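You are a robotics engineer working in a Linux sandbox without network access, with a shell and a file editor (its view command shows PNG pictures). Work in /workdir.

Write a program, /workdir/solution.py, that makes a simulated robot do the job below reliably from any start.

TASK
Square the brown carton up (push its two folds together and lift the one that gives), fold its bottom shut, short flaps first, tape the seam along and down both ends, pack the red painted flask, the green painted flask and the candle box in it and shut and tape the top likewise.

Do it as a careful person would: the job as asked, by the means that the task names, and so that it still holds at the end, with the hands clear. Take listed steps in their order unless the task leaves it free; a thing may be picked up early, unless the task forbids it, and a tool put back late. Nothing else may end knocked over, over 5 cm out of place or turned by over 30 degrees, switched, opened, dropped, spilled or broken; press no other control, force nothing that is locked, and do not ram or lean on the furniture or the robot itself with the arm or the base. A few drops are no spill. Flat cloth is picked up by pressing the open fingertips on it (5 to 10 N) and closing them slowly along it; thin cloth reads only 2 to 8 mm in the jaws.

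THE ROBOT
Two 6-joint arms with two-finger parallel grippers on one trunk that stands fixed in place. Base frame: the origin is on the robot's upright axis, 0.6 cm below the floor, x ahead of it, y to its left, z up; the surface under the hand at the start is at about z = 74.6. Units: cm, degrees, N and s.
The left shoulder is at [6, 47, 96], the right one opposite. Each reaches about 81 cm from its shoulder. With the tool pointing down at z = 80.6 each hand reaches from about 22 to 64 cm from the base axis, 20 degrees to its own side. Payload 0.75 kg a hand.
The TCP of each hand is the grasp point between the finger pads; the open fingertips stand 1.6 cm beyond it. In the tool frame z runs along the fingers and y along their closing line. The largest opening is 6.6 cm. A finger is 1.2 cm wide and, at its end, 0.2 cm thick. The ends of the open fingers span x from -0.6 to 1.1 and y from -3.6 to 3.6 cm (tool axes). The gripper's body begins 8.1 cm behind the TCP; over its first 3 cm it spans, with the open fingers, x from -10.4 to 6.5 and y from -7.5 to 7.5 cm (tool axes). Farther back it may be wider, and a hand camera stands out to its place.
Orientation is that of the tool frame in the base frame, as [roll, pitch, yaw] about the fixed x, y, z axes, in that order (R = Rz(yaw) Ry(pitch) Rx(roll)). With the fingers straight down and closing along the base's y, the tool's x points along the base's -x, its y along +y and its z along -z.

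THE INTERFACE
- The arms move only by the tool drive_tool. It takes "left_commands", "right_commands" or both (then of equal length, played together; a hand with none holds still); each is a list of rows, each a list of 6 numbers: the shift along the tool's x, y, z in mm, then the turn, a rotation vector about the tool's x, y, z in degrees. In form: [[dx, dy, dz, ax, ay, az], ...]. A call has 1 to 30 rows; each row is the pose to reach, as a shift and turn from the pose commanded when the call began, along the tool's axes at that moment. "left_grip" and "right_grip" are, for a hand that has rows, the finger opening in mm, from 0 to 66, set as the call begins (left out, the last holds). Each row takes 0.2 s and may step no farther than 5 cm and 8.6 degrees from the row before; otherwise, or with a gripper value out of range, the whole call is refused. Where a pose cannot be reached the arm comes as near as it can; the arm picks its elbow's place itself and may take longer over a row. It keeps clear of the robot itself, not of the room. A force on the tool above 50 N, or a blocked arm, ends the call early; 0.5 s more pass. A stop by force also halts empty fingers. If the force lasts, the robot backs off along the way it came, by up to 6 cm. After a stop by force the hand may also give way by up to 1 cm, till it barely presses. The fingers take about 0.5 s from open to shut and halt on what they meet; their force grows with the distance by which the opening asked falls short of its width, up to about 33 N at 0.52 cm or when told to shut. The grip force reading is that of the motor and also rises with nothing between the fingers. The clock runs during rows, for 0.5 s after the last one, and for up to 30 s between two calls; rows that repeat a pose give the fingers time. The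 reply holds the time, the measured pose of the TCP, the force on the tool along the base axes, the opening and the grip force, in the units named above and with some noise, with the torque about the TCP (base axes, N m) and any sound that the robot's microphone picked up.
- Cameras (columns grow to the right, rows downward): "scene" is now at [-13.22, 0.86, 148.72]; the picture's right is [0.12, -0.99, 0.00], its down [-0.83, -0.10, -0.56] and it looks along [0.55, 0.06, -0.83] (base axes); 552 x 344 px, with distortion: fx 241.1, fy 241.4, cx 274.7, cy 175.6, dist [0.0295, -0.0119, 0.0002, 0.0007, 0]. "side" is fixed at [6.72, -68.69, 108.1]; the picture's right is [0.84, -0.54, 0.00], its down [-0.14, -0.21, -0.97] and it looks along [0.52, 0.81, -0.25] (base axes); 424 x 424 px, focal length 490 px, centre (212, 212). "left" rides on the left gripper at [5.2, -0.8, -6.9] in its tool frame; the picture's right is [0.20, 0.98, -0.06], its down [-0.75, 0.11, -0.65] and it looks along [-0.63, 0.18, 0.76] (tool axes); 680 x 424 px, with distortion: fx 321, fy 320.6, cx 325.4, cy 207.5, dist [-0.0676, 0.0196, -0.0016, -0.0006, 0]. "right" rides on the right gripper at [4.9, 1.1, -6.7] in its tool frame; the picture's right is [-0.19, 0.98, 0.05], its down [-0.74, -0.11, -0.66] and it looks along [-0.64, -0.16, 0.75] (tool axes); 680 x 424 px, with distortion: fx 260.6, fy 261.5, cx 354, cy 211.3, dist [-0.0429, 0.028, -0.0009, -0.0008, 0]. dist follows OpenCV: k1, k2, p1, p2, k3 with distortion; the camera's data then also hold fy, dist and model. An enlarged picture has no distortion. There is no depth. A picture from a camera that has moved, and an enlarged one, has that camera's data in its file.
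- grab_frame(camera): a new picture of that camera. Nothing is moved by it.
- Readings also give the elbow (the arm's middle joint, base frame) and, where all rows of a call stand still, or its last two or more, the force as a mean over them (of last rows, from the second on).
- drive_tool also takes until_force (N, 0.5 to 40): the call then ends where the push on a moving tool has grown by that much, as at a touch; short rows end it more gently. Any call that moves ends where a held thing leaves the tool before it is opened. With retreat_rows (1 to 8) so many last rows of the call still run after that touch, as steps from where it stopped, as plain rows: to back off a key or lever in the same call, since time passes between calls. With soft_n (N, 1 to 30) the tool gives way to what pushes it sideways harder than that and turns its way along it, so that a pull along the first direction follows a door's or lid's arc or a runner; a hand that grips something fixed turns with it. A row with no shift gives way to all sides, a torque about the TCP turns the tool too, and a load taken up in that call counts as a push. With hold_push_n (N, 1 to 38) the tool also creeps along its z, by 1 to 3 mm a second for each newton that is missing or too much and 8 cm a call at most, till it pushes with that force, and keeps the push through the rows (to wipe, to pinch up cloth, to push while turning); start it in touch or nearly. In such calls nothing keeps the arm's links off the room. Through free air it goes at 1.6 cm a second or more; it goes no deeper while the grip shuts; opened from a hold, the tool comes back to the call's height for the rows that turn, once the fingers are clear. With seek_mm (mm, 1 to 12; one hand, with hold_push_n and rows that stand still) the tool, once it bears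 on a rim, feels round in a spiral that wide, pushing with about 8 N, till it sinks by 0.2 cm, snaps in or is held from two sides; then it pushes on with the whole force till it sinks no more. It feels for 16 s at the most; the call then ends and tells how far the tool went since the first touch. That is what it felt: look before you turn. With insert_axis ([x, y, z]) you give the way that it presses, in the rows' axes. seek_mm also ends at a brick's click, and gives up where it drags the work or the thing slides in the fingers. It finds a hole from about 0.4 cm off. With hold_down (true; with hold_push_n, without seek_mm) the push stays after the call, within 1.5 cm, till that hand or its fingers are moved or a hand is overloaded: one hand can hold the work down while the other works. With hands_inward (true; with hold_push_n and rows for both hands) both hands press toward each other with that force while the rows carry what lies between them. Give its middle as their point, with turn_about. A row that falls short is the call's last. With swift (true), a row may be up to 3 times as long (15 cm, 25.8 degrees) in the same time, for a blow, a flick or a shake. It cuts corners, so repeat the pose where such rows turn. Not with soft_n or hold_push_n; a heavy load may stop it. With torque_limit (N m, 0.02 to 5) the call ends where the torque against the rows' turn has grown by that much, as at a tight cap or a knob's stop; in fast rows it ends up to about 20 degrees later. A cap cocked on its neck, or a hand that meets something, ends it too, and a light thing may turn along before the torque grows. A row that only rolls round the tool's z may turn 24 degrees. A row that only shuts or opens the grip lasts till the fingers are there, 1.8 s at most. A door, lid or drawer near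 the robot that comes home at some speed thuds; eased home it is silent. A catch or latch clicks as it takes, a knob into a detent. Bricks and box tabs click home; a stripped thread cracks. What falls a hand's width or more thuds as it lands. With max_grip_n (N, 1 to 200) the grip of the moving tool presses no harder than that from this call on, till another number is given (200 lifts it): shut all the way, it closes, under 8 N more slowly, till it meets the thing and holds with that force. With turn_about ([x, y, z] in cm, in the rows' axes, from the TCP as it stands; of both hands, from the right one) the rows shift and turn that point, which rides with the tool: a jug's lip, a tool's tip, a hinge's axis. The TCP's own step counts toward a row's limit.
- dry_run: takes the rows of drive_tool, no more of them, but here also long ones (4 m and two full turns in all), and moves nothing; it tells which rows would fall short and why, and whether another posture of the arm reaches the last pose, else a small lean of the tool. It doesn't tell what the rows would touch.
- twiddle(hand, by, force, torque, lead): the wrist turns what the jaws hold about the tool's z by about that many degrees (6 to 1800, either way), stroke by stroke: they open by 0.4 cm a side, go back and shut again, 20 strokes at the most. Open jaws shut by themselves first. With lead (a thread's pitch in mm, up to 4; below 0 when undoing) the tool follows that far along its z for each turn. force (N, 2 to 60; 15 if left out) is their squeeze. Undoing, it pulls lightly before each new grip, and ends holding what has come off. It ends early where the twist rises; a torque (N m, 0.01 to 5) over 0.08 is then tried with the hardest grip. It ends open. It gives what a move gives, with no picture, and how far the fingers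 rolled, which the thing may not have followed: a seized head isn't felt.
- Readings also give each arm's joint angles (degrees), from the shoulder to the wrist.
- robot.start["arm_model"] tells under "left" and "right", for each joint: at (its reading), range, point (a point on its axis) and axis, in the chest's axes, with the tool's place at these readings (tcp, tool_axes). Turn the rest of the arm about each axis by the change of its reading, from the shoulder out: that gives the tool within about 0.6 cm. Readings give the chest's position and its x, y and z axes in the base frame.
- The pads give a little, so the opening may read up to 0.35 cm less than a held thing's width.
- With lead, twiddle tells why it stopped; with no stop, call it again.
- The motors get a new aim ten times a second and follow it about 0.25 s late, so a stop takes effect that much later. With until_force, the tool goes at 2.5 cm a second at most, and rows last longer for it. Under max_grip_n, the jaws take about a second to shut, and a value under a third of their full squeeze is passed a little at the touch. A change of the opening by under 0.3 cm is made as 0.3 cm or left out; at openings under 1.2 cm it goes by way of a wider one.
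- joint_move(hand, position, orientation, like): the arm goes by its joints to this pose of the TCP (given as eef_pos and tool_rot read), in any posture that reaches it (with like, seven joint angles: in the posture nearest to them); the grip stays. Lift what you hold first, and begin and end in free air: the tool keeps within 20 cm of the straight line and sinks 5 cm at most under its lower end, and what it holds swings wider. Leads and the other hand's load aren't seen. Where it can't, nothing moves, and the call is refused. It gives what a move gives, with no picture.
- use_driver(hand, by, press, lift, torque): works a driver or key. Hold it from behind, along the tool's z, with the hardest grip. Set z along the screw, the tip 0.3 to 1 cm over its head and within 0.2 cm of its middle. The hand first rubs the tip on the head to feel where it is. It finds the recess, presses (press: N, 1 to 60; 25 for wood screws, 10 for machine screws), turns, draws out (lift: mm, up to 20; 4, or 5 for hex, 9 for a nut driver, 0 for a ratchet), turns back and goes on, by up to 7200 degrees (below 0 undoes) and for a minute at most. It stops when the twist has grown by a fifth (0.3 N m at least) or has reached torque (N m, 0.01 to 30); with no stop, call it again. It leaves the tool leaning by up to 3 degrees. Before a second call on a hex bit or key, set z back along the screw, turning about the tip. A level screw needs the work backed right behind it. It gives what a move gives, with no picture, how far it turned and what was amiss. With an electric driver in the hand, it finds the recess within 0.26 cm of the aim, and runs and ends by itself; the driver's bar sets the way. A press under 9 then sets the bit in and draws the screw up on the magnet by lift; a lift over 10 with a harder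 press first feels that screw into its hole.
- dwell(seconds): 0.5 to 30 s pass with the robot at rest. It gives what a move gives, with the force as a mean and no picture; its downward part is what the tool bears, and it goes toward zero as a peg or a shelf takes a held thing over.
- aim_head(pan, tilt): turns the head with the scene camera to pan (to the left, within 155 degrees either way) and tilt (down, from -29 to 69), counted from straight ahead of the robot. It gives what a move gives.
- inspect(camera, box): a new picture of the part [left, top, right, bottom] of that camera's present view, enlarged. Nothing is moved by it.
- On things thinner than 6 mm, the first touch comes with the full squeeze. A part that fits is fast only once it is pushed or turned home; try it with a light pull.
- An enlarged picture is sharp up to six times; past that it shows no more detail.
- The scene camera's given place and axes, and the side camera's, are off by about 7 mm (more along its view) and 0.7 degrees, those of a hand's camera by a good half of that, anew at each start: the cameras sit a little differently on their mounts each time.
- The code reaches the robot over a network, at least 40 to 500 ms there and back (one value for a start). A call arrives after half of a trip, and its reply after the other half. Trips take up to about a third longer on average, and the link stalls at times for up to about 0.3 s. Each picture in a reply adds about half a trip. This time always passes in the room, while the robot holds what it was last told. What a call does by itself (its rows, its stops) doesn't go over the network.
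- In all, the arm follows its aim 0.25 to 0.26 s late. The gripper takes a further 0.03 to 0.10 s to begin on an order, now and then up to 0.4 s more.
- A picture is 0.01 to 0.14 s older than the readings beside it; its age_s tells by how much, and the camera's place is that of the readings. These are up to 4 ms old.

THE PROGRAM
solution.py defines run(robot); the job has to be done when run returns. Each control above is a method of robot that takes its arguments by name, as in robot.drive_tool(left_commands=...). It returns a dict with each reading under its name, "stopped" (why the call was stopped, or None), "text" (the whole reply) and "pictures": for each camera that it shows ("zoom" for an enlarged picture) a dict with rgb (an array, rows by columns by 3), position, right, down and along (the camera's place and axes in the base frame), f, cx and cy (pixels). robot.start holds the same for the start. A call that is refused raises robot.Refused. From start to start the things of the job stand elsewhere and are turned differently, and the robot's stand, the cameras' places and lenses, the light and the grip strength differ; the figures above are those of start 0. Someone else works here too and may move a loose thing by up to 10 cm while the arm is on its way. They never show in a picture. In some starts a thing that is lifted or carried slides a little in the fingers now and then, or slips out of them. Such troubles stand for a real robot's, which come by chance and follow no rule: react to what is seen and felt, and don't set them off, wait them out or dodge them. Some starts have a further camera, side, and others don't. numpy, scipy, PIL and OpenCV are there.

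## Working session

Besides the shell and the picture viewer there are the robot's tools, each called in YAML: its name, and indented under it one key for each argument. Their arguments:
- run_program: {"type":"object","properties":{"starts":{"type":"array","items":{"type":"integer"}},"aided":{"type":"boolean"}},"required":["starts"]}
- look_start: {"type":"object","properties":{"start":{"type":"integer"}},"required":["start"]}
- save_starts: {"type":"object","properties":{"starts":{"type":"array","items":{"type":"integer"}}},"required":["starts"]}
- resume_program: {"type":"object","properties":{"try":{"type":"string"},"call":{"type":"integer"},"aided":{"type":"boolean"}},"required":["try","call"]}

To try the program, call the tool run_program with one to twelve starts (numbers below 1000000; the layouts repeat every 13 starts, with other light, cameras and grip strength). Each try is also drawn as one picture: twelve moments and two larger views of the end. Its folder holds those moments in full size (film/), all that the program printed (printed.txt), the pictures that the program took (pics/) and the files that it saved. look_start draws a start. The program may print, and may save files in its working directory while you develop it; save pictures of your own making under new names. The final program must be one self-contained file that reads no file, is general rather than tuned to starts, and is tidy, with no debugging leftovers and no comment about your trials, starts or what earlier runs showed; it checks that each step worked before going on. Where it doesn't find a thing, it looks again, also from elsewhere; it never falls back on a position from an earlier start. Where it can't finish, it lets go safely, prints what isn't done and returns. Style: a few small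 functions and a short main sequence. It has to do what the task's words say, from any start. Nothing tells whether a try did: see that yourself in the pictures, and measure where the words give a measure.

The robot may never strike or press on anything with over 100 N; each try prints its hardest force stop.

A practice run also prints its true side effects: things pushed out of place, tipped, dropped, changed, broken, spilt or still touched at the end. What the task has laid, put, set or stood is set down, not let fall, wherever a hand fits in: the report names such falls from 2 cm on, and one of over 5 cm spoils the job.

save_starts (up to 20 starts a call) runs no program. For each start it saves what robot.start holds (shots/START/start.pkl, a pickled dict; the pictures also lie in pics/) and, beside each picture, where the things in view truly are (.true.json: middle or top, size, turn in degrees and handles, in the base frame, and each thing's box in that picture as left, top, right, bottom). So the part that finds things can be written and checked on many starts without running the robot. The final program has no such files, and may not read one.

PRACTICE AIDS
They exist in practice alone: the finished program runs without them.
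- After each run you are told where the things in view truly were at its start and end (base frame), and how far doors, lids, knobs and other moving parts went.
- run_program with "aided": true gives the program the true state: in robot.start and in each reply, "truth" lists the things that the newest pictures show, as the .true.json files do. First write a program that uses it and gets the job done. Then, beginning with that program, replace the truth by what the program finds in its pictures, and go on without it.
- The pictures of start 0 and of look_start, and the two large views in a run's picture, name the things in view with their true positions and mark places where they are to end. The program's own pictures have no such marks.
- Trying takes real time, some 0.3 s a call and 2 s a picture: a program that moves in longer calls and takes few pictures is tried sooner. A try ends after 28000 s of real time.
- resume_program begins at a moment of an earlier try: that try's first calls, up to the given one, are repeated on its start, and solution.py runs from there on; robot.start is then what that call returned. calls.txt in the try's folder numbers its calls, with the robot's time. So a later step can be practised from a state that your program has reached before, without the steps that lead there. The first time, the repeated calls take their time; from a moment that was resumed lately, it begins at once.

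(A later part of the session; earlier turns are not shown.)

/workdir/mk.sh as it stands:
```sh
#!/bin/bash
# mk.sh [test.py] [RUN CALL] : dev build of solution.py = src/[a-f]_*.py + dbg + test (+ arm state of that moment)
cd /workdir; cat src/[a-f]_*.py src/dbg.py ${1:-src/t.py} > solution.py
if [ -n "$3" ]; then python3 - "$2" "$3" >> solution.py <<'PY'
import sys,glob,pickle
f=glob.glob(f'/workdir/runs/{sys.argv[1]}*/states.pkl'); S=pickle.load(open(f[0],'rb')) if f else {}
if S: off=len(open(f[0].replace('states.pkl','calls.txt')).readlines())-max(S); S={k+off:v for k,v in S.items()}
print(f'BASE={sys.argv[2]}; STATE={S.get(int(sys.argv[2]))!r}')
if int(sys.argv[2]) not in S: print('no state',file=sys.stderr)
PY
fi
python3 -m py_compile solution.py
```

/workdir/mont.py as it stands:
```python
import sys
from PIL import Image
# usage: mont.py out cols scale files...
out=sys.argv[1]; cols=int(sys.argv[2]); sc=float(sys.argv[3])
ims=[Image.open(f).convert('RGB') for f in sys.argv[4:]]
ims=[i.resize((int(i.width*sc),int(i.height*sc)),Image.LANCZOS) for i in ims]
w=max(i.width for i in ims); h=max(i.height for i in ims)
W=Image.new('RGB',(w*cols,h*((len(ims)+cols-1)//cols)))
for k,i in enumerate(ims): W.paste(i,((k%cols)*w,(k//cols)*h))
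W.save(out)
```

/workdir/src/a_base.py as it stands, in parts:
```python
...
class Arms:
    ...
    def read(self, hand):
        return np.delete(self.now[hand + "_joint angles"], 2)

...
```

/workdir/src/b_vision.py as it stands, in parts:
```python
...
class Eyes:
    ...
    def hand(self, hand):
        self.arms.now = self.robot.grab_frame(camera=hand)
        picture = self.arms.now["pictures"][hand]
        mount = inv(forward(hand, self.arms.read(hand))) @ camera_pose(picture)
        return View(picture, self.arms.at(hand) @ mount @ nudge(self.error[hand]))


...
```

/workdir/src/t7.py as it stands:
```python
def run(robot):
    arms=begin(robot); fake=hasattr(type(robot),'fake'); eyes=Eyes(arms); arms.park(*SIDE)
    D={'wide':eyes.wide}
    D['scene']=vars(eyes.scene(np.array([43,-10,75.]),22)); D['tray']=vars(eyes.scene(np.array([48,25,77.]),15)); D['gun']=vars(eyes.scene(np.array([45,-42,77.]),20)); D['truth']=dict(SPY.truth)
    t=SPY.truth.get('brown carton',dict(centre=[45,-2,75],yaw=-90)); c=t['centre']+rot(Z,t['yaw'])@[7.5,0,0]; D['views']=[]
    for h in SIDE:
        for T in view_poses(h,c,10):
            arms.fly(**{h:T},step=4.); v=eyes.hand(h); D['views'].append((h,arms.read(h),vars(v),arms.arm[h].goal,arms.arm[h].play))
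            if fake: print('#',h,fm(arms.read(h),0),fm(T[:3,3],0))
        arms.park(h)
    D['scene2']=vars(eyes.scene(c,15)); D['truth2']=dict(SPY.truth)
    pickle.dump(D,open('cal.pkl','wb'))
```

run_program:
  starts: [1,2,3,6,8,11]
  aided: true

```text
start 1: the program crashed; ended at 17 s after 12 calls; force stops 0; side effects: none; picture: runs/067_start1/film.png
truly, at the start (base frame, cm): brown carton middle [40.1, -3.1, 74.6], turned -102.0 degrees; red painted flask middle [46.1, 19.7, 76.5], turned -88.0 degrees; brown carton inside top [36.3, -2.3, 82.2], turned -102.0 degrees; green painted flask middle [38.2, 21.5, 76.5], turned -91.0 degrees; candle box middle [54.5, 23.8, 76.3], turned 78.0 degrees; brown carton left bottom flap middle [32.9, 1.1, 75.2], turned to 0.0 degrees (shut 90.0, open 0.0); brown carton front bottom flap middle [32.0, -1.3, 74.6], turned to 0.0 degrees (shut 90.0, open 0.0); brown carton back bottom flap middle [28.8, -16.0, 75.5], turned to 0.0 degrees (shut 90.0, open 0.0); brown carton left wall middle [40.7, -0.7, 75.2], turned to 2.0 degrees (shut 90.0, open 0.0); brown carton back wall middle [36.9, -17.8, 75.5], turned to 178.0 degrees (shut 90.0, open 0.0); order tray middle [46.8, 20.5, 75.2], turned -86.0 degrees; brown carton left top flap middle [48.5, -2.4, 75.2], turned to 0.0 degrees (shut 90.0, open 0.0); brown carton front top flap middle [48.3, -4.9, 74.6], turned to 0.0 degrees (shut 90.0, open 0.0); brown carton back top flap middle [45.1, -19.5, 75.5], turned to 0.0 degrees (shut 90.0, open 0.0)
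truly, at the end (base frame, cm): brown carton middle [40.1, -3.1, 74.6], turned -102.0 degrees; red painted flask middle [46.1, 19.7, 76.5], turned -88.0 degrees; brown carton inside top [36.3, -2.3, 82.2], turned -102.0 degrees; green painted flask middle [38.2, 21.5, 76.5], turned -91.0 degrees; candle box middle [54.5, 23.8, 76.3], turned 78.0 degrees; brown carton left wall middle [40.7, -0.7, 75.2], turned to 2.0 degrees (shut 90.0, open 0.0); brown carton left top flap middle [48.5, -2.4, 75.2], turned to 0.0 degrees (shut 90.0, open 0.0); brown carton front top flap middle [48.3, -4.9, 74.6], turned to 0.0 degrees (shut 90.0, open 0.0); brown carton left bottom flap middle [32.9, 1.1, 75.2], turned to 0.0 degrees (shut 90.0, open 0.0); brown carton front bottom flap middle [32.0, -1.3, 74.6], turned to 0.0 degrees (shut 90.0, open 0.0); brown carton back wall middle [36.9, -17.8, 75.5], turned to 178.0 degrees (shut 90.0, open 0.0); brown carton back top flap middle [45.1, -19.5, 75.5], turned to 0.0 degrees (shut 90.0, open 0.0); brown carton back bottom flap middle [28.8, -16.0, 75.5], turned to 0.0 degrees (shut 90.0, open 0.0); brown carton right wall middle [36.4, -20.2, 74.8], turned to 2.0 degrees (shut 90.0, open 0.0); brown carton right top flap middle [44.2, -21.9, 74.8], turned to -0.0 degrees (shut 90.0, open 0.0); brown carton right bottom flap middle [28.6, -18.5, 74.8], turned to -0.0 degrees (shut 90.0, open 0.0)
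truly, parts that move: brown carton left bottom flap turns from 90 (shut) to 0 (open) degrees: 0 at the start, 0 to 0 on the way, 0 at the end; brown carton front bottom flap turns from 90 (shut) to 0 (open) degrees: 0 at the start, 0 to 0 on the way, 0 at the end; brown carton back bottom flap turns from 90 (shut) to 0 (open) degrees: 0 at the start, 0 to 0 on the way, 0 at the end; brown carton left wall turns from 90 (shut) to 0 (open) degrees: 2 at the start, 2 to 2 on the way, 2 at the end; brown carton back wall turns from 90 (shut) to 0 (open) degrees: 178 at the start, 178 to 178 on the way, 178 at the end; brown carton left top flap turns from 90 (shut) to 0 (open) degrees: 0 at the start, 0 to 0 on the way, 0 at the end; brown carton front top flap turns from 90 (shut) to 0 (open) degrees: 0 at the start, 0 to 0 on the way, 0 at the end; brown carton back top flap turns from 90 (shut) to 0 (open) degrees: 0 at the start, 0 to 0 on the way, 0 at the end
  jm left
  jm right
Traceback (most recent call last):
  File "solution.py", line 877, in run
    arms.fly(**{h:T},step=4.); v=eyes.hand(h); D['views'].append((h,arms.read(h),vars(v),arms.arm[h].goal,arms.arm[h].play))
                                 ~~~~~~~~~^^^
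  File "solution.py", line 430, in hand
    mount = inv(forward(hand, self.arms.read(hand))) @ camera_pose(picture)
                              ~~~~~~~~~~~~~~^^^^^^
  File "solution.py", line 168, in read
    return np.delete(self.now[hand + "_joint angles"], 2)
                     ~~~~~~~~^^^^^^^^^^^^^^^^^^^^^^^^
KeyError: 'left_joint angles'

start 2: the program crashed; ended at 21 s after 12 calls; force stops 0; side effects: none; picture: runs/067_start2/film.png
truly, at the start (base frame, cm): brown carton middle [45.2, -2.1, 75.1], turned -90.0 degrees; red painted flask middle [49.3, 22.9, 77.1], turned 73.0 degrees; brown carton inside top [41.2, -2.1, 82.8], turned -90.0 degrees; green painted flask middle [41.1, 27.8, 77.1], turned -84.0 degrees; candle box middle [57.5, 23.0, 77.0], turned -122.0 degrees; order tray middle [49.0, 24.3, 75.8], turned -99.0 degrees; brown carton back bottom flap middle [36.7, -17.1, 76.0], turned to 0.0 degrees (shut 90.0, open 0.0); brown carton front bottom flap middle [36.8, -2.1, 75.1], turned to 0.0 degrees (shut 90.0, open 0.0); brown carton left bottom flap middle [37.2, 0.4, 75.8], turned to 0.0 degrees (shut 90.0, open 0.0); brown carton right bottom flap middle [37.1, -19.6, 75.4], turned to -0.0 degrees (shut 90.0, open 0.0); brown carton back wall middle [45.1, -17.1, 76.0], turned to 178.0 degrees (shut 90.0, open 0.0); brown carton left wall middle [45.2, 0.4, 75.8], turned to 2.0 degrees (shut 90.0, open 0.0); brown carton back top flap middle [53.5, -17.2, 76.0], turned to 0.0 degrees (shut 90.0, open 0.0); brown carton left top flap middle [53.2, 0.3, 75.8], turned to 0.0 degrees (shut 90.0, open 0.0); brown carton front top flap middle [53.6, -2.2, 75.1], turned to 0.0 degrees (shut 90.0, open 0.0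); checked cloth middle [71.2, 49.9, 77.0], its own corners [[78.0, 49.3, 78.0], [76.5, 41.9, 75.1], [77.1, 43.8, 77.8], [67.5, 60.9, 75.0]], 22% lying open
truly, at the end (base frame, cm): brown carton middle [45.2, -2.1, 75.1], turned -90.0 degrees; red painted flask middle [49.3, 22.9, 77.1], turned 73.0 degrees; brown carton inside top [41.2, -2.1, 82.8], turned -90.0 degrees; green painted flask middle [41.1, 27.8, 77.1], turned -84.0 degrees; candle box middle [57.5, 23.0, 77.0], turned -122.0 degrees; brown carton back bottom flap middle [36.7, -17.1, 76.0], turned to 0.0 degrees (shut 90.0, open 0.0); brown carton front bottom flap middle [36.8, -2.1, 75.1], turned to 0.0 degrees (shut 90.0, open 0.0); brown carton right bottom flap middle [37.1, -19.6, 75.4], turned to -0.0 degrees (shut 90.0, open 0.0); brown carton left bottom flap middle [37.2, 0.4, 75.8], turned to 0.0 degrees (shut 90.0, open 0.0); brown carton back wall middle [45.1, -17.1, 76.0], turned to 178.0 degrees (shut 90.0, open 0.0); brown carton right wall middle [45.1, -19.7, 75.4], turned to 2.0 degrees (shut 90.0, open 0.0); brown carton left wall middle [45.2, 0.4, 75.8], turned to 2.0 degrees (shut 90.0, open 0.0); brown carton back top flap middle [53.5, -17.2, 76.0], turned to 0.0 degrees (shut 90.0, open 0.0); brown carton front top flap middle [53.6, -2.2, 75.1], turned to 0.0 degrees (shut 90.0, open 0.0); brown carton left top flap middle [53.2, 0.3, 75.8], turned to 0.0 degrees (shut 90.0, open 0.0); red tape gun middle [47.0, -41.7, 77.8], turned -9.0 degrees
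truly, parts that move: brown carton back bottom flap turns from 90 (shut) to 0 (open) degrees: 0 at the start, 0 to 0 on the way, 0 at the end; brown carton front bottom flap turns from 90 (shut) to 0 (open) degrees: 0 at the start, 0 to 0 on the way, 0 at the end; brown carton left bottom flap turns from 90 (shut) to 0 (open) degrees: 0 at the start, 0 to 0 on the way, 0 at the end; brown carton right bottom flap turns from 90 (shut) to 0 (open) degrees: -0 at the start, -0 to -0 on the way, -0 at the end; brown carton back wall turns from 90 (shut) to 0 (open) degrees: 178 at the start, 178 to 178 on the way, 178 at the end; brown carton left wall turns from 90 (shut) to 0 (open) degrees: 2 at the start, 2 to 2 on the way, 2 at the end; brown carton back top flap turns from 90 (shut) to 0 (open) degrees: 0 at the start, 0 to 0 on the way, 0 at the end; brown carton left top flap turns from 90 (shut) to 0 (open) degrees: 0 at the start, 0 to 0 on the way, 0 at the end
  jm left
  jm right
Traceback (most recent call last):
  File "solution.py", line 877, in run
    arms.fly(**{h:T},step=4.); v=eyes.hand(h); D['views'].append((h,arms.read(h),vars(v),arms.arm[h].goal,arms.arm[h].play))
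                                 ~~~~~~~~~^^^
  File "solution.py", line 430, in hand
    mount = inv(forward(hand, self.arms.read(hand))) @ camera_pose(picture)
                              ~~~~~~~~~~~~~~^^^^^^
  File "solution.py", line 168, in read
    return np.delete(self.now[hand + "_joint angles"], 2)
                     ~~~~~~~~^^^^^^^^^^^^^^^^^^^^^^^^
KeyError: 'left_joint angles'

start 3: the program crashed; ended at 22 s after 12 calls; force stops 0; side effects: none; picture: runs/067_start3/film.png
truly, at the start (base frame, cm): brown carton middle [36.8, -0.4, 73.7], turned -70.0 degrees; red painted flask middle [43.4, 27.8, 75.6], turned 83.0 degrees; brown carton inside top [33.1, -1.8, 81.4], turned -70.0 degrees; green painted flask middle [35.7, 29.8, 75.6], turned 89.0 degrees; candle box middle [51.8, 26.7, 75.6], turned 76.0 degrees; brown carton left wall middle [35.9, 2.0, 74.4], turned to 2.0 degrees (shut 90.0, open 0.0); order tray middle [42.5, 28.7, 74.4], turned -101.0 degrees; brown carton left bottom flap middle [28.4, -0.8, 74.4], turned to 0.0 degrees (shut 90.0, open 0.0); brown carton front bottom flap middle [28.9, -3.3, 73.7], turned to 0.0 degrees (shut 90.0, open 0.0); brown carton left top flap middle [43.4, 4.7, 74.4], turned to 0.0 degrees (shut 90.0, open 0.0); brown carton back wall middle [41.9, -14.5, 74.6], turned to 178.0 degrees (shut 90.0, open 0.0); brown carton front top flap middle [44.6, 2.5, 73.7], turned to 0.0 degrees (shut 90.0, open 0.0); brown carton back bottom flap middle [34.1, -17.4, 74.6], turned to 0.0 degrees (shut 90.0, open 0.0); brown carton right wall middle [42.8, -16.9, 74.0], turned to 2.0 degrees (shut 90.0, open 0.0); brown carton right bottom flap middle [35.3, -19.6, 74.0], turned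 to -0.0 degrees (shut 90.0, open 0.0); brown carton back top flap middle [49.8, -11.6, 74.6], turned to 0.0 degrees (shut 90.0, open 0.0)
truly, at the end (base frame, cm): red painted flask middle [43.4, 27.8, 75.6], turned 83.0 degrees; brown carton inside top [33.1, -1.8, 81.4], turned -70.0 degrees; green painted flask middle [35.7, 29.8, 75.6], turned 89.0 degrees; candle box middle [51.8, 26.7, 75.6], turned 76.0 degrees; brown carton left bottom flap middle [28.4, -0.8, 74.4], turned to 0.0 degrees (shut 90.0, open 0.0); brown carton front bottom flap middle [28.9, -3.3, 73.7], turned to 0.0 degrees (shut 90.0, open 0.0); brown carton left wall middle [35.9, 2.0, 74.4], turned to 2.0 degrees (shut 90.0, open 0.0); brown carton back bottom flap middle [34.1, -17.4, 74.6], turned to 0.0 degrees (shut 90.0, open 0.0); brown carton back wall middle [41.9, -14.5, 74.6], turned to 178.0 degrees (shut 90.0, open 0.0); brown carton right bottom flap middle [35.3, -19.6, 74.0], turned to -0.0 degrees (shut 90.0, open 0.0); brown carton right wall middle [42.8, -16.9, 74.0], turned to 2.0 degrees (shut 90.0, open 0.0); brown carton left top flap middle [43.4, 4.7, 74.4], turned to 0.0 degrees (shut 90.0, open 0.0); brown carton front top flap middle [44.6, 2.5, 73.7], turned to 0.0 degrees (shut 90.0, open 0.0); brown carton back top flap middle [49.8, -11.6, 74.6], turned to 0.0 degrees (shut 90.0, open 0.0); brown carton right top flap middle [50.3, -14.1, 74.0], turned to -0.0 degrees (shut 90.0, open 0.0); red tape gun middle [46.2, -37.4, 76.4], turned -42.0 degrees
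truly, parts that move: brown carton left wall turns from 90 (shut) to 0 (open) degrees: 2 at the start, 2 to 2 on the way, 2 at the end; brown carton left bottom flap turns from 90 (shut) to 0 (open) degrees: 0 at the start, 0 to 0 on the way, 0 at the end; brown carton front bottom flap turns from 90 (shut) to 0 (open) degrees: 0 at the start, 0 to 0 on the way, 0 at the end; brown carton left top flap turns from 90 (shut) to 0 (open) degrees: 0 at the start, 0 to 0 on the way, 0 at the end; brown carton back wall turns from 90 (shut) to 0 (open) degrees: 178 at the start, 178 to 178 on the way, 178 at the end; brown carton front top flap turns from 90 (shut) to 0 (open) degrees: 0 at the start, 0 to 0 on the way, 0 at the end; brown carton back bottom flap turns from 90 (shut) to 0 (open) degrees: 0 at the start, 0 to 0 on the way, 0 at the end; brown carton right wall turns from 90 (shut) to 0 (open) degrees: 2 at the start, 2 to 2 on the way, 2 at the end
  jm left
  jm right
Traceback (most recent call last):
  File "solution.py", line 877, in run
    arms.fly(**{h:T},step=4.); v=eyes.hand(h); D['views'].append((h,arms.read(h),vars(v),arms.arm[h].goal,arms.arm[h].play))
                                 ~~~~~~~~~^^^
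  File "solution.py", line 430, in hand
    mount = inv(forward(hand, self.arms.read(hand))) @ camera_pose(picture)
                              ~~~~~~~~~~~~~~^^^^^^
  File "solution.py", line 168, in read
    return np.delete(self.now[hand + "_joint angles"], 2)
                     ~~~~~~~~^^^^^^^^^^^^^^^^^^^^^^^^
KeyError: 'left_joint angles'

start 6: the program crashed; ended at 16 s after 12 calls; force stops 0; side effects: none; picture: runs/067_start6/film.png
truly, at the start (base frame, cm): brown carton middle [41.9, -7.6, 74.7], turned -68.0 degrees; red painted flask middle [51.0, 27.0, 76.7], turned 68.0 degrees; brown carton inside top [38.2, -9.1, 82.4], turned -68.0 degrees; green painted flask middle [42.5, 28.6, 76.7], turned -96.0 degrees; candle box middle [57.7, 25.7, 76.6], turned 85.0 degrees; brown carton left bottom flap middle [33.5, -8.3, 75.4], turned to 0.0 degrees (shut 90.0, open 0.0); brown carton front bottom flap middle [34.1, -10.8, 74.7], turned to 0.0 degrees (shut 90.0, open 0.0); order tray middle [50.0, 25.6, 75.4], turned -101.0 degrees; brown carton left wall middle [40.9, -5.3, 75.4], turned to 2.0 degrees (shut 90.0, open 0.0); brown carton left top flap middle [48.3, -2.3, 75.4], turned to 0.0 degrees (shut 90.0, open 0.0); brown carton back bottom flap middle [39.6, -24.7, 75.6], turned to 0.0 degrees (shut 90.0, open 0.0); brown carton front top flap middle [49.6, -4.5, 74.7], turned to 0.0 degrees (shut 90.0, open 0.0); brown carton back wall middle [47.4, -21.6, 75.6], turned to 178.0 degrees (shut 90.0, open 0.0); brown carton right bottom flap middle [40.9, -26.9, 75.0], turned to -0.0 degrees (shut 90.0, open 0.0); brown carton right wall middle [48.4, -23.9, 75.0], turned to 2.0 degrees (shut 90.0, open 0.0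); brown carton back top flap middle [55.2, -18.4, 75.6], turned to 0.0 degrees (shut 90.0, open 0.0)
truly, at the end (base frame, cm): brown carton middle [41.9, -7.6, 74.7], turned -68.0 degrees; red painted flask middle [51.0, 27.0, 76.7], turned 68.0 degrees; brown carton inside top [38.2, -9.1, 82.4], turned -68.0 degrees; green painted flask middle [42.5, 28.6, 76.7], turned -96.0 degrees; candle box middle [57.7, 25.7, 76.6], turned 85.0 degrees; brown carton left top flap middle [48.3, -2.3, 75.4], turned to 0.0 degrees (shut 90.0, open 0.0); brown carton front top flap middle [49.6, -4.5, 74.7], turned to 0.0 degrees (shut 90.0, open 0.0); brown carton left wall middle [40.9, -5.3, 75.4], turned to 2.0 degrees (shut 90.0, open 0.0); brown carton back top flap middle [55.2, -18.4, 75.6], turned to 0.0 degrees (shut 90.0, open 0.0); brown carton left bottom flap middle [33.5, -8.3, 75.4], turned to 0.0 degrees (shut 90.0, open 0.0); order tray middle [50.0, 25.6, 75.4], turned -101.0 degrees; brown carton front bottom flap middle [34.1, -10.8, 74.7], turned to 0.0 degrees (shut 90.0, open 0.0); brown carton right top flap middle [55.8, -20.9, 75.0], turned to -0.0 degrees (shut 90.0, open 0.0); brown carton back wall middle [47.4, -21.6, 75.6], turned to 178.0 degrees (shut 90.0, open 0.0); brown carton right wall middle [48.4, -23.9, 75.0], turned to 2.0 degrees (shut 90.0, open 0.0); leaflet middle [79.0, -14.8, 87.8], turned -93.0 degrees
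truly, parts that move: brown carton left bottom flap turns from 90 (shut) to 0 (open) degrees: 0 at the start, 0 to 0 on the way, 0 at the end; brown carton front bottom flap turns from 90 (shut) to 0 (open) degrees: 0 at the start, 0 to 0 on the way, 0 at the end; brown carton left wall turns from 90 (shut) to 0 (open) degrees: 2 at the start, 2 to 2 on the way, 2 at the end; brown carton left top flap turns from 90 (shut) to 0 (open) degrees: 0 at the start, 0 to 0 on the way, 0 at the end; brown carton back bottom flap turns from 90 (shut) to 0 (open) degrees: 0 at the start, 0 to 0 on the way, 0 at the end; brown carton front top flap turns from 90 (shut) to 0 (open) degrees: 0 at the start, 0 to 0 on the way, 0 at the end; brown carton back wall turns from 90 (shut) to 0 (open) degrees: 178 at the start, 178 to 178 on the way, 178 at the end; brown carton right bottom flap turns from 90 (shut) to 0 (open) degrees: -0 at the start, -0 to -0 on the way, -0 at the end
  jm left
  jm right
Traceback (most recent call last):
  File "solution.py", line 877, in run
    arms.fly(**{h:T},step=4.); v=eyes.hand(h); D['views'].append((h,arms.read(h),vars(v),arms.arm[h].goal,arms.arm[h].play))
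                                 ~~~~~~~~~^^^
  File "solution.py", line 430, in hand
    mount = inv(forward(hand, self.arms.read(hand))) @ camera_pose(picture)
                              ~~~~~~~~~~~~~~^^^^^^
  File "solution.py", line 168, in read
    return np.delete(self.now[hand + "_joint angles"], 2)
                     ~~~~~~~~^^^^^^^^^^^^^^^^^^^^^^^^
KeyError: 'left_joint angles'

start 8: the program crashed; ended at 21 s after 12 calls; force stops 0; side effects: none; picture: runs/067_start8/film.png
truly, at the start (base frame, cm): brown carton middle [47.0, -7.4, 74.0], turned -95.0 degrees; red painted flask middle [42.3, 24.7, 76.0], turned 86.0 degrees; brown carton inside top [43.0, -7.0, 81.7], turned -95.0 degrees; green painted flask middle [50.5, 26.2, 76.0], turned -99.0 degrees; candle box middle [59.6, 25.7, 75.9], turned 111.0 degrees; brown carton left bottom flap middle [39.2, -4.2, 74.7], turned to 0.0 degrees (shut 90.0, open 0.0); brown carton front bottom flap middle [38.6, -6.7, 74.0], turned to 0.0 degrees (shut 90.0, open 0.0); brown carton back bottom flap middle [37.4, -21.6, 74.9], turned to 0.0 degrees (shut 90.0, open 0.0); brown carton left wall middle [47.2, -4.9, 74.7], turned to 2.0 degrees (shut 90.0, open 0.0); order tray middle [51.3, 25.8, 74.7], turned -90.0 degrees; brown carton back wall middle [45.7, -22.3, 74.9], turned to 178.0 degrees (shut 90.0, open 0.0); brown carton left top flap middle [55.2, -5.6, 74.7], turned to 0.0 degrees (shut 90.0, open 0.0); brown carton front top flap middle [55.3, -8.1, 74.0], turned to 0.0 degrees (shut 90.0, open 0.0); brown carton back top flap middle [54.1, -23.0, 74.9], turned to 0.0 degrees (shut 90.0, open 0.0); red tape gun middle [49.1, -42.2, 76.8], turned 50.0 degrees
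truly, at the end (base frame, cm): brown carton middle [47.0, -7.4, 74.0], turned -95.0 degrees; brown carton inside top [43.0, -7.0, 81.7], turned -95.0 degrees; green painted flask middle [50.5, 26.2, 76.0], turned -99.0 degrees; candle box middle [59.6, 25.7, 75.9], turned 111.0 degrees; brown carton front bottom flap middle [38.6, -6.7, 74.0], turned to 0.0 degrees (shut 90.0, open 0.0); brown carton left bottom flap middle [39.2, -4.2, 74.7], turned to 0.0 degrees (shut 90.0, open 0.0); brown carton back bottom flap middle [37.4, -21.6, 74.9], turned to 0.0 degrees (shut 90.0, open 0.0); brown carton right bottom flap middle [37.5, -24.1, 74.3], turned to -0.0 degrees (shut 90.0, open 0.0); brown carton left wall middle [47.2, -4.9, 74.7], turned to 2.0 degrees (shut 90.0, open 0.0); brown carton back wall middle [45.7, -22.3, 74.9], turned to 178.0 degrees (shut 90.0, open 0.0); brown carton right wall middle [45.5, -24.8, 74.3], turned to 2.0 degrees (shut 90.0, open 0.0); brown carton left top flap middle [55.2, -5.6, 74.7], turned to 0.0 degrees (shut 90.0, open 0.0); brown carton front top flap middle [55.3, -8.1, 74.0], turned to 0.0 degrees (shut 90.0, open 0.0); brown carton back top flap middle [54.1, -23.0, 74.9], turned to 0.0 degrees (shut 90.0, open 0.0); red tape gun middle [49.1, -42.2, 76.8], turned 50.0 degrees
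truly, parts that move: brown carton left bottom flap turns from 90 (shut) to 0 (open) degrees: 0 at the start, 0 to 0 on the way, 0 at the end; brown carton front bottom flap turns from 90 (shut) to 0 (open) degrees: 0 at the start, 0 to 0 on the way, 0 at the end; brown carton back bottom flap turns from 90 (shut) to 0 (open) degrees: 0 at the start, 0 to 0 on the way, 0 at the end; brown carton left wall turns from 90 (shut) to 0 (open) degrees: 2 at the start, 2 to 2 on the way, 2 at the end; brown carton back wall turns from 90 (shut) to 0 (open) degrees: 178 at the start, 178 to 178 on the way, 178 at the end; brown carton left top flap turns from 90 (shut) to 0 (open) degrees: 0 at the start, 0 to 0 on the way, 0 at the end; brown carton front top flap turns from 90 (shut) to 0 (open) degrees: 0 at the start, 0 to 0 on the way, 0 at the end; brown carton back top flap turns from 90 (shut) to 0 (open) degrees: 0 at the start, 0 to 0 on the way, 0 at the end
  jm left
  jm right
Traceback (most recent call last):
  File "solution.py", line 877, in run
    arms.fly(**{h:T},step=4.); v=eyes.hand(h); D['views'].append((h,arms.read(h),vars(v),arms.arm[h].goal,arms.arm[h].play))
                                 ~~~~~~~~~^^^
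  File "solution.py", line 430, in hand
    mount = inv(forward(hand, self.arms.read(hand))) @ camera_pose(picture)
                              ~~~~~~~~~~~~~~^^^^^^
  File "solution.py", line 168, in read
    return np.delete(self.now[hand + "_joint angles"], 2)
                     ~~~~~~~~^^^^^^^^^^^^^^^^^^^^^^^^
KeyError: 'left_joint angles'

start 11: the program crashed; ended at 21 s after 12 calls; force stops 0; side effects: none; picture: runs/067_start11/film.png
truly, at the start (base frame, cm): brown carton middle [39.8, -2.1, 74.1], turned -57.0 degrees; red painted flask middle [42.8, 31.7, 76.0], turned 88.0 degrees; brown carton inside top [36.4, -4.2, 81.7], turned -57.0 degrees; green painted flask middle [34.8, 27.8, 76.0], turned 94.0 degrees; candle box middle [49.9, 33.0, 76.0], turned 89.0 degrees; brown carton left bottom flap middle [31.7, -4.3, 74.7], turned to 0.0 degrees (shut 90.0, open 0.0); brown carton left wall middle [38.4, 0.0, 74.7], turned to 2.0 degrees (shut 90.0, open 0.0); brown carton front bottom flap middle [32.7, -6.6, 74.1], turned to 0.0 degrees (shut 90.0, open 0.0); order tray middle [42.7, 29.9, 74.7], turned -87.0 degrees; brown carton left top flap middle [45.1, 4.3, 74.7], turned to 0.0 degrees (shut 90.0, open 0.0); brown carton front top flap middle [46.8, 2.4, 74.1], turned to 0.0 degrees (shut 90.0, open 0.0); brown carton back bottom flap middle [40.7, -19.3, 75.0], turned to 0.0 degrees (shut 90.0, open 0.0); brown carton back wall middle [47.8, -14.8, 75.0], turned to 178.0 degrees (shut 90.0, open 0.0); brown carton right bottom flap middle [42.4, -21.2, 74.3], turned to -0.0 degrees (shut 90.0, open 0.0); brown carton back top flap middle [54.9, -10.2, 75.0], turned to 0.0 degrees (shut 90.0, open 0.0);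 checked cloth middle [56.2, 57.1, 75.9], its own corners [[63.0, 57.8, 77.0], [62.9, 50.2, 74.0], [63.2, 52.2, 76.8], [50.5, 67.2, 74.0]], 22% lying open
truly, at the end (base frame, cm): red painted flask middle [42.8, 31.7, 76.0], turned 88.0 degrees; brown carton inside top [36.4, -4.2, 81.7], turned -57.0 degrees; green painted flask middle [34.8, 27.8, 76.0], turned 94.0 degrees; candle box middle [49.9, 33.0, 76.0], turned 89.0 degrees; brown carton left top flap middle [45.1, 4.3, 74.7], turned to 0.0 degrees (shut 90.0, open 0.0); brown carton front top flap middle [46.8, 2.4, 74.1], turned to 0.0 degrees (shut 90.0, open 0.0); brown carton left wall middle [38.4, 0.0, 74.7], turned to 2.0 degrees (shut 90.0, open 0.0); brown carton left bottom flap middle [31.7, -4.3, 74.7], turned to 0.0 degrees (shut 90.0, open 0.0); brown carton front bottom flap middle [32.7, -6.6, 74.1], turned to 0.0 degrees (shut 90.0, open 0.0); brown carton back top flap middle [54.9, -10.2, 75.0], turned to 0.0 degrees (shut 90.0, open 0.0); brown carton back wall middle [47.8, -14.8, 75.0], turned to 178.0 degrees (shut 90.0, open 0.0); order tray middle [42.7, 29.9, 74.7], turned -87.0 degrees; brown carton back bottom flap middle [40.7, -19.3, 75.0], turned to 0.0 degrees (shut 90.0, open 0.0); brown carton right bottom flap middle [42.4, -21.2, 74.3], turned to -0.0 degrees (shut 90.0, open 0.0); leaflet middle [76.2, -1.8, 87.2], turned -83.0 degrees; red tape gun middle [45.8, -33.7, 76.8], turned 2.0 degrees
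truly, parts that move: brown carton left bottom flap turns from 90 (shut) to 0 (open) degrees: 0 at the start, 0 to 0 on the way, 0 at the end; brown carton left wall turns from 90 (shut) to 0 (open) degrees: 2 at the start, 2 to 2 on the way, 2 at the end; brown carton front bottom flap turns from 90 (shut) to 0 (open) degrees: 0 at the start, 0 to 0 on the way, 0 at the end; brown carton left top flap turns from 90 (shut) to 0 (open) degrees: 0 at the start, 0 to 0 on the way, 0 at the end; brown carton front top flap turns from 90 (shut) to 0 (open) degrees: 0 at the start, 0 to 0 on the way, 0 at the end; brown carton back bottom flap turns from 90 (shut) to 0 (open) degrees: 0 at the start, 0 to 0 on the way, 0 at the end; brown carton back wall turns from 90 (shut) to 0 (open) degrees: 178 at the start, 178 to 178 on the way, 178 at the end; brown carton right bottom flap turns from 90 (shut) to 0 (open) degrees: -0 at the start, -0 to -0 on the way, -0 at the end
  jm left
  jm right
Traceback (most recent call last):
  File "solution.py", line 877, in run
    arms.fly(**{h:T},step=4.); v=eyes.hand(h); D['views'].append((h,arms.read(h),vars(v),arms.arm[h].goal,arms.arm[h].play))
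                                 ~~~~~~~~~^^^
  File "solution.py", line 430, in hand
    mount = inv(forward(hand, self.arms.read(hand))) @ camera_pose(picture)
                              ~~~~~~~~~~~~~~^^^^^^
  File "solution.py", line 168, in read
    return np.delete(self.now[hand + "_joint angles"], 2)
                     ~~~~~~~~^^^^^^^^^^^^^^^^^^^^^^^^
KeyError: 'left_joint angles'
```

```bash
cd /workdir && python3 - <<'E'
s=open('src/b_vision.py').read()
s=s.replace('''        self.arms.now = self.robot.grab_frame(camera=hand)
        picture = self.arms.now["pictures"][hand]
''','''        picture = self.robot.grab_frame(camera=hand)["pictures"][hand]
''')
open('src/b_vision.py','w').write(s)
E
cat src/dbg.py; cat fake.py; ./mk.sh src/t7.py && python3 fake.py q | tail -3
```

```text
# ---- debugging
import pickle,os,json
np.set_printoptions(precision=2,suppress=True,linewidth=200)
def fm(v,n=1): return ','.join('-' if x is None else f'{x:.{n}f}' for x in v) if v is not None else 'None'
def dproject(pic,P):
    P=np.atleast_2d(P)-pic['position']; z=P@pic['along']
    return np.c_[pic['cx']+pic['f']*(P@pic['right'])/z,pic['cy']+pic['f']*(P@pic['down'])/z]
LIM=set(); MARGIN={}; BASE=0; STATE=None; STATES={}; KEEP={}
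class Spy:
    def __init__(s,robot):
        s.snd=""; s.robot=robot; s.start=robot.start; s.Refused=robot.Refused; s.truth={}; s.pics={}; s.note(robot.start); s.arms=None; s.n=BASE; s.snd=''
    def note(s,r):
        for t in r.get('truth') or []: s.truth[t['name'].replace('brown carton ','')]=t
        s.pics.update(r.get('pictures',{}))
        if r.get('stopped'): print('  STOPPED',r['stopped'])
        for l in r['text'].split('\n'):
            if l.startswith('heard'): s.snd=getattr(s,'snd','')+l[6:]
            elif not l.startswith(('time_s','left_','right_','chest','head pan','left joints','right joints')) and 'of its own' not in l and l.strip() not in('','taken'): print('  TXT',l[:200])
        return r
    def __getattr__(s,n):
        def f(**k):
            s.n+=1
            if n=='joint_move': print('  jm',k['hand'])
            r=s.note(getattr(s.robot,n)(**k))
            if s.arms:
                STATES[s.n]=pickle.dumps(({h:vars(a) for h,a in s.arms.arm.items()},{k:vars(v) if hasattr(v,'__dict__') else v for k,v in KEEP.items()}))
                pickle.dump(STATES,open('states.pkl','wb'))
            return r
        return f
    def zoom(s,cam,P,rad):
        if cam not in s.pics or cam in SIDE:
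            try: s.grab_frame(camera=cam)
            except s.Refused: return s.zoom('scene',P,rad)
        pic=s.pics[cam]; u,v=dproject(pic,np.array(P,float))[0]; H,W=pic['rgb'].shape[:2]
        r=rad*pic['f']/((np.array(P)-pic['position'])@pic['along'])
        try: return s.inspect(camera=cam,box=[max(0,int(u-r*W/H)),max(0,int(v-r)),min(W,int(u+r*W/H)),min(H,int(v+r))])['pictures']['zoom']
        except s.Refused: pass
_drive=Arms.drive
def drive(self,rows,**k):
    for h,w in rows.items():
        Q=np.array([self.arm[h].goal]+[q for q,f in w])-self.arm[h].zero
        m=np.minimum(Q-LOW,HIGH-Q); i=m.min(1).argmin()
        import traceback; st=[t for t in traceback.extract_stack() if t.filename.endswith('solution.py') or 'solution' in t.filename]
        if len(st)>1: key=(st[1].name,h); o=MARGIN.get(key,np.full(7,999.)); MARGIN[key]=np.minimum(o,np.r_[m.min(0),abs(Q[:,4]).min()])
        if m.min()<3 or abs(np.diff(Q,axis=0)).max()>25:
            if (st[1].name,h) not in LIM: LIM.add((st[1].name,h)); print('# LIMIT',h,fm(Q[i],0),'jump %.0f'%abs(np.diff(Q,axis=0)).max(),st[1].name,st[1].line[:60])
    return _drive(self,rows,**k)
Arms.drive=drive
ZOOM=['side',np.array([41,-3,88.]),22]
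def dbg(tag,pic=True):
    s=SPY; a=s.arms
    if pic and ZOOM[0]:
        p=s.zoom(*ZOOM)
        if p: im=p['rgb'][...,::-1].copy(); cv2.putText(im,tag,(4,20),0,.7,(0,0,255),2); cv2.imwrite(f'd{s.n:04d}.jpg',im)
    t=s.truth; c=t.get('brown carton',{})
    parts=['C '+fm(c.get('centre'))+f" {c.get('yaw')} {c.get('tilt')}",'W'+fm([t.get('right wall',t.get('left wall',{})).get('now')],0),*[m[0]+fm([t.get(f'{n} {m} flap',{}).get('now') for n in('left','right','front','back')],0).replace('-0','0') for m in('bottom','top')],*[h[0]+fm(a.miss(h)) for h in SIDE],slip()]
    print(f'{tag} [{s.n}]',*[p for p in parts if p not in getattr(dbg,'last',[])],s.snd); s.snd=''; dbg.last=parts
def real_force(h='right'):
    a=SPY.arms; arm=a.arm[h]; p=place(a.at(h),arm.point)-SHOULDER[h]
    return (inverse(h,arm.sent,arm.goal[4]<0)[0]-a.read(h)[0])*STIFF[0]/norm(p[:2])
def slip():
    a=SPY.arms; g=SPY.truth.get('red tape gun')
    if not(g and a.arm['right'].load>3): return ''
    M=inv(a.at('right')@inv(GUN_GRIP))
    return 'slip '+fm(place(M,g['centre']))+f" g{a.opening('right')}"
def true_carton():
    s=SPY; s.truth={k:v for k,v in s.truth.items() if 'wall' not in k and 'flap' not in k and k!='brown carton'}; s.grab_frame(camera='scene'); t=s.truth
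    for f in('first.pkl','last.pkl')[os.path.exists('first.pkl'):]: pickle.dump(dict(s.arms.now,truth=list(t.values()),pictures=s.pics),open(f,'wb'))
    th=[t[n]['now'] if n!='back wall' else 180-t[n]['now'] for n in('left wall','right wall','back wall') if n in t]; th=th[0] if th else 90
    e=np.array([cosd(th),0,sind(th)]); r=10*X+.18*np.array([sind(th),0,-cosd(th)])
    W={'front':-7.5*e-.18*Z,'back':7.5*e+.18*Z,'right':r,'left':-r}; A=[];B=[]
    if 'brown carton' in t: A.append(W['front']); B.append(t['brown carton']['centre'])
    for n,w in W.items():
        if n+' wall' in t: A.append(w); B.append(t[n+' wall']['centre'])
        for m,k in(('top',1),('bottom',-1)):
            if f'{n} {m} flap' in t: A.append(w+k*Y*(4.2 if n in('left','right') else 4.55)); B.append(t[f'{n} {m} flap']['pivot'])
    A=np.array(A); B=np.array(B); R=Rotation.align_vectors(B-B.mean(0),A-A.mean(0))[0].as_matrix()
    return pose(B.mean(0)-R@A.mean(0),R),th
def true_box():
    C,th=true_carton(); yaw=160+wrap(heading(C[:3,0])-160,180)
    return pose(C[:3,3]+4.55*Z,rot(Z,yaw))
def true_item(n):
    SPY.grab_frame(camera='scene'); t=[v for k,v in SPY.truth.items() if k.startswith(n)][0]
    return pose(t['centre'],rot(Z,t['yaw'])),t['size'][1]
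def items_in(box):
    SPY.grab_frame(camera='left')
    print('  items',*[f"{k[:3]} {fm(place(inv(box),v['centre']))} {wrap(v['yaw']-heading(box[:3,1]),180):.0f} {v['tilt']};" for k,v in SPY.truth.items() if 'flask' in k or 'candle' in k])
def begin(robot,zero=None):
    global SPY
    SPY=Spy(robot); arms=SPY.arms=Arms(SPY)
    if zero:
        for h in SIDE: arms.arm[h].zero=np.array(zero[h]); arms.restart(h)
    if STATE:
        a,k=pickle.loads(STATE); KEEP.update(k)
        for h in SIDE: vars(arms.arm[h]).update(a[h])
    else:
        for h in SIDE: arms.anchor(h)
    return arms
DQ2={'left':[-.2,.4,-.5,1.8,-.8,-5.2],'right':[.1,.4,-.5,-.6,.8,1.9]}
SKIP=0
import sys,pickle,runpy,os,glob,io,contextlib,numpy as np
G=runpy.run_path('/workdir/solution.py'); g=G['run'].__globals__
class Fake:
    fake=1
    class Refused(Exception): pass
    def __init__(s,f):
        s.r=pickle.load(open(f,'rb')); s.r['text']='heard: rip'; s.r['stopped']=None; s.start=s.r
        import json; d=json.load(open(glob.glob('/workdir/shots/2/pics/*scene*.true.json')[0])); d=d if isinstance(d,list) else [v for v in d.values() if isinstance(v,list)][0]; s.r['truth']=[t for t in d if 'carton' not in t['name']]
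        for k in('zoom','left','right','side'): s.r['pictures'].setdefault(k,s.r['pictures']['scene'])
    def out(s):
        r=dict(s.r); a=g['SPY'].arms if 'SPY' in g else None
        if a:
            for h,arm in a.arm.items(): r[h+'_joint angles']=np.insert(arm.goal-arm.zero,2,0)
        return r
    def drive_tool(s,**k):
        for h in('left','right'):
            if h+'_commands' in k:
                d=np.array([[0]*6]+k[h+'_commands']); R=[g['turned'](v) for v in d[:,3:]]
                a=max(np.linalg.norm(g['rotvec'](A.T@B)) for A,B in zip(R,R[1:])); l=np.linalg.norm(np.diff(d[:,:3],axis=0),axis=1).max()
                if a>8.5 or l>49: import traceback; print('# ROW',h,round(a,1),round(l),[t.line[:60] for t in traceback.extract_stack()[-7:-5]])
        return s.out()
    def __getattr__(s,n): return lambda **k:s.out()
os.chdir('/tmp'); o=io.StringIO()
try:
    with contextlib.redirect_stdout(o): G['run'](Fake('/workdir/shots/2/start.pkl'))
except Exception as e:
    import traceback; print([t.line[:110] for t in traceback.extract_tb(e.__traceback__)[1:]],repr(e))
print('\n'.join(l for l in o.getvalue().split('\n') if l.startswith('#') and not(len(sys.argv)>1 and l.startswith(('# LIMIT','# ROW')))))
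# right 28,-8,143,129,22,58 38,-23,95
# right 74,17,99,-31,53,131 27,-5,92
# right 18,8,111,51,38,158 47,-24,96
```

run_program:
  starts: [2]
  aided: true

```text
start 2: the program ran to its end; ended at 136 s after 59 calls; force stops 0; side effects: none; picture: runs/068_start2/film.png
truly, at the start (base frame, cm): brown carton middle [45.2, -2.1, 75.1], turned -90.0 degrees; red painted flask middle [49.3, 22.9, 77.1], turned 73.0 degrees; brown carton inside top [41.2, -2.1, 82.8], turned -90.0 degrees; green painted flask middle [41.1, 27.8, 77.1], turned -84.0 degrees; candle box middle [57.5, 23.0, 77.0], turned -122.0 degrees; order tray middle [49.0, 24.3, 75.8], turned -99.0 degrees; brown carton back bottom flap middle [36.7, -17.1, 76.0], turned to 0.0 degrees (shut 90.0, open 0.0); brown carton front bottom flap middle [36.8, -2.1, 75.1], turned to 0.0 degrees (shut 90.0, open 0.0); brown carton left bottom flap middle [37.2, 0.4, 75.8], turned to 0.0 degrees (shut 90.0, open 0.0); brown carton right bottom flap middle [37.1, -19.6, 75.4], turned to -0.0 degrees (shut 90.0, open 0.0); brown carton back wall middle [45.1, -17.1, 76.0], turned to 178.0 degrees (shut 90.0, open 0.0); brown carton left wall middle [45.2, 0.4, 75.8], turned to 2.0 degrees (shut 90.0, open 0.0); brown carton back top flap middle [53.5, -17.2, 76.0], turned to 0.0 degrees (shut 90.0, open 0.0); brown carton left top flap middle [53.2, 0.3, 75.8], turned to 0.0 degrees (shut 90.0, open 0.0); brown carton front top flap middle [53.6, -2.2, 75.1], turned to 0.0 degrees (shut 90.0, open 0.0); checked cloth middle [71.2, 49.9, 77.0], its own corners [[78.0, 49.3, 78.0], [76.5, 41.9, 75.1], [77.1, 43.8, 77.8], [67.5, 60.9, 75.0]], 22% lying open
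truly, at the end (base frame, cm): brown carton middle [45.2, -2.1, 75.1], turned -90.0 degrees; red painted flask middle [49.3, 22.9, 77.1], turned 73.0 degrees; brown carton inside top [41.2, -2.1, 82.8], turned -90.0 degrees; green painted flask middle [41.1, 27.8, 77.1], turned -84.0 degrees; candle box middle [57.5, 23.0, 77.0], turned -122.0 degrees; red tape gun middle [47.0, -41.7, 77.8], turned -9.0 degrees; brown carton right bottom flap middle [37.1, -19.6, 75.4], turned to -0.0 degrees (shut 90.0, open 0.0); brown carton back bottom flap middle [36.7, -17.1, 76.0], turned to 0.0 degrees (shut 90.0, open 0.0); order tray middle [49.0, 24.3, 75.8], turned -99.0 degrees; brown carton right wall middle [45.1, -19.7, 75.4], turned to 2.0 degrees (shut 90.0, open 0.0); brown carton back wall middle [45.1, -17.1, 76.0], turned to 178.0 degrees (shut 90.0, open 0.0)
truly, parts that move: brown carton back bottom flap turns from 90 (shut) to 0 (open) degrees: 0 at the start, 0 to 0 on the way, 0 at the end; brown carton front bottom flap turns from 90 (shut) to 0 (open) degrees: 0 at the start, 0 to 0 on the way, 0 at the end; brown carton left bottom flap turns from 90 (shut) to 0 (open) degrees: 0 at the start, 0 to 0 on the way, 0 at the end; brown carton right bottom flap turns from 90 (shut) to 0 (open) degrees: -0 at the start, -0 to -0 on the way, -0 at the end; brown carton back wall turns from 90 (shut) to 0 (open) degrees: 178 at the start, 178 to 178 on the way, 178 at the end; brown carton left wall turns from 90 (shut) to 0 (open) degrees: 2 at the start, 2 to 2 on the way, 2 at the end; brown carton back top flap turns from 90 (shut) to 0 (open) degrees: 0 at the start, 0 to 0 on the way, 0 at the end; brown carton left top flap turns from 90 (shut) to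 0 (open) degrees: 0 at the start, 0 to 0 on the way, 0 at the end
  jm left
  jm right
```

```bash
cd /workdir && ls runs/068_start2/pics | grep png | tr '\n' ' '; python3 mont.py /tmp/a.png 5 .5 $(ls runs/068_start2/pics/*.png | grep -v 000_ | head -25)
```

```text
000_left.png 000_right.png 000_scene.png 000_side.png 005_scene.png 007_zoom.png 008_zoom.png 009_zoom.png 014_left.png 017_left.png 019_left.png 022_left.png 026_left.png 029_left.png 031_left.png 035_left.png 038_left.png 041_left.png 048_right.png 051_right.png 054_right.png 056_right.png 060_right.png 064_right.png 066_right.png 069_right.png 071_right.png 074_right.png 076_zoom.png 
```

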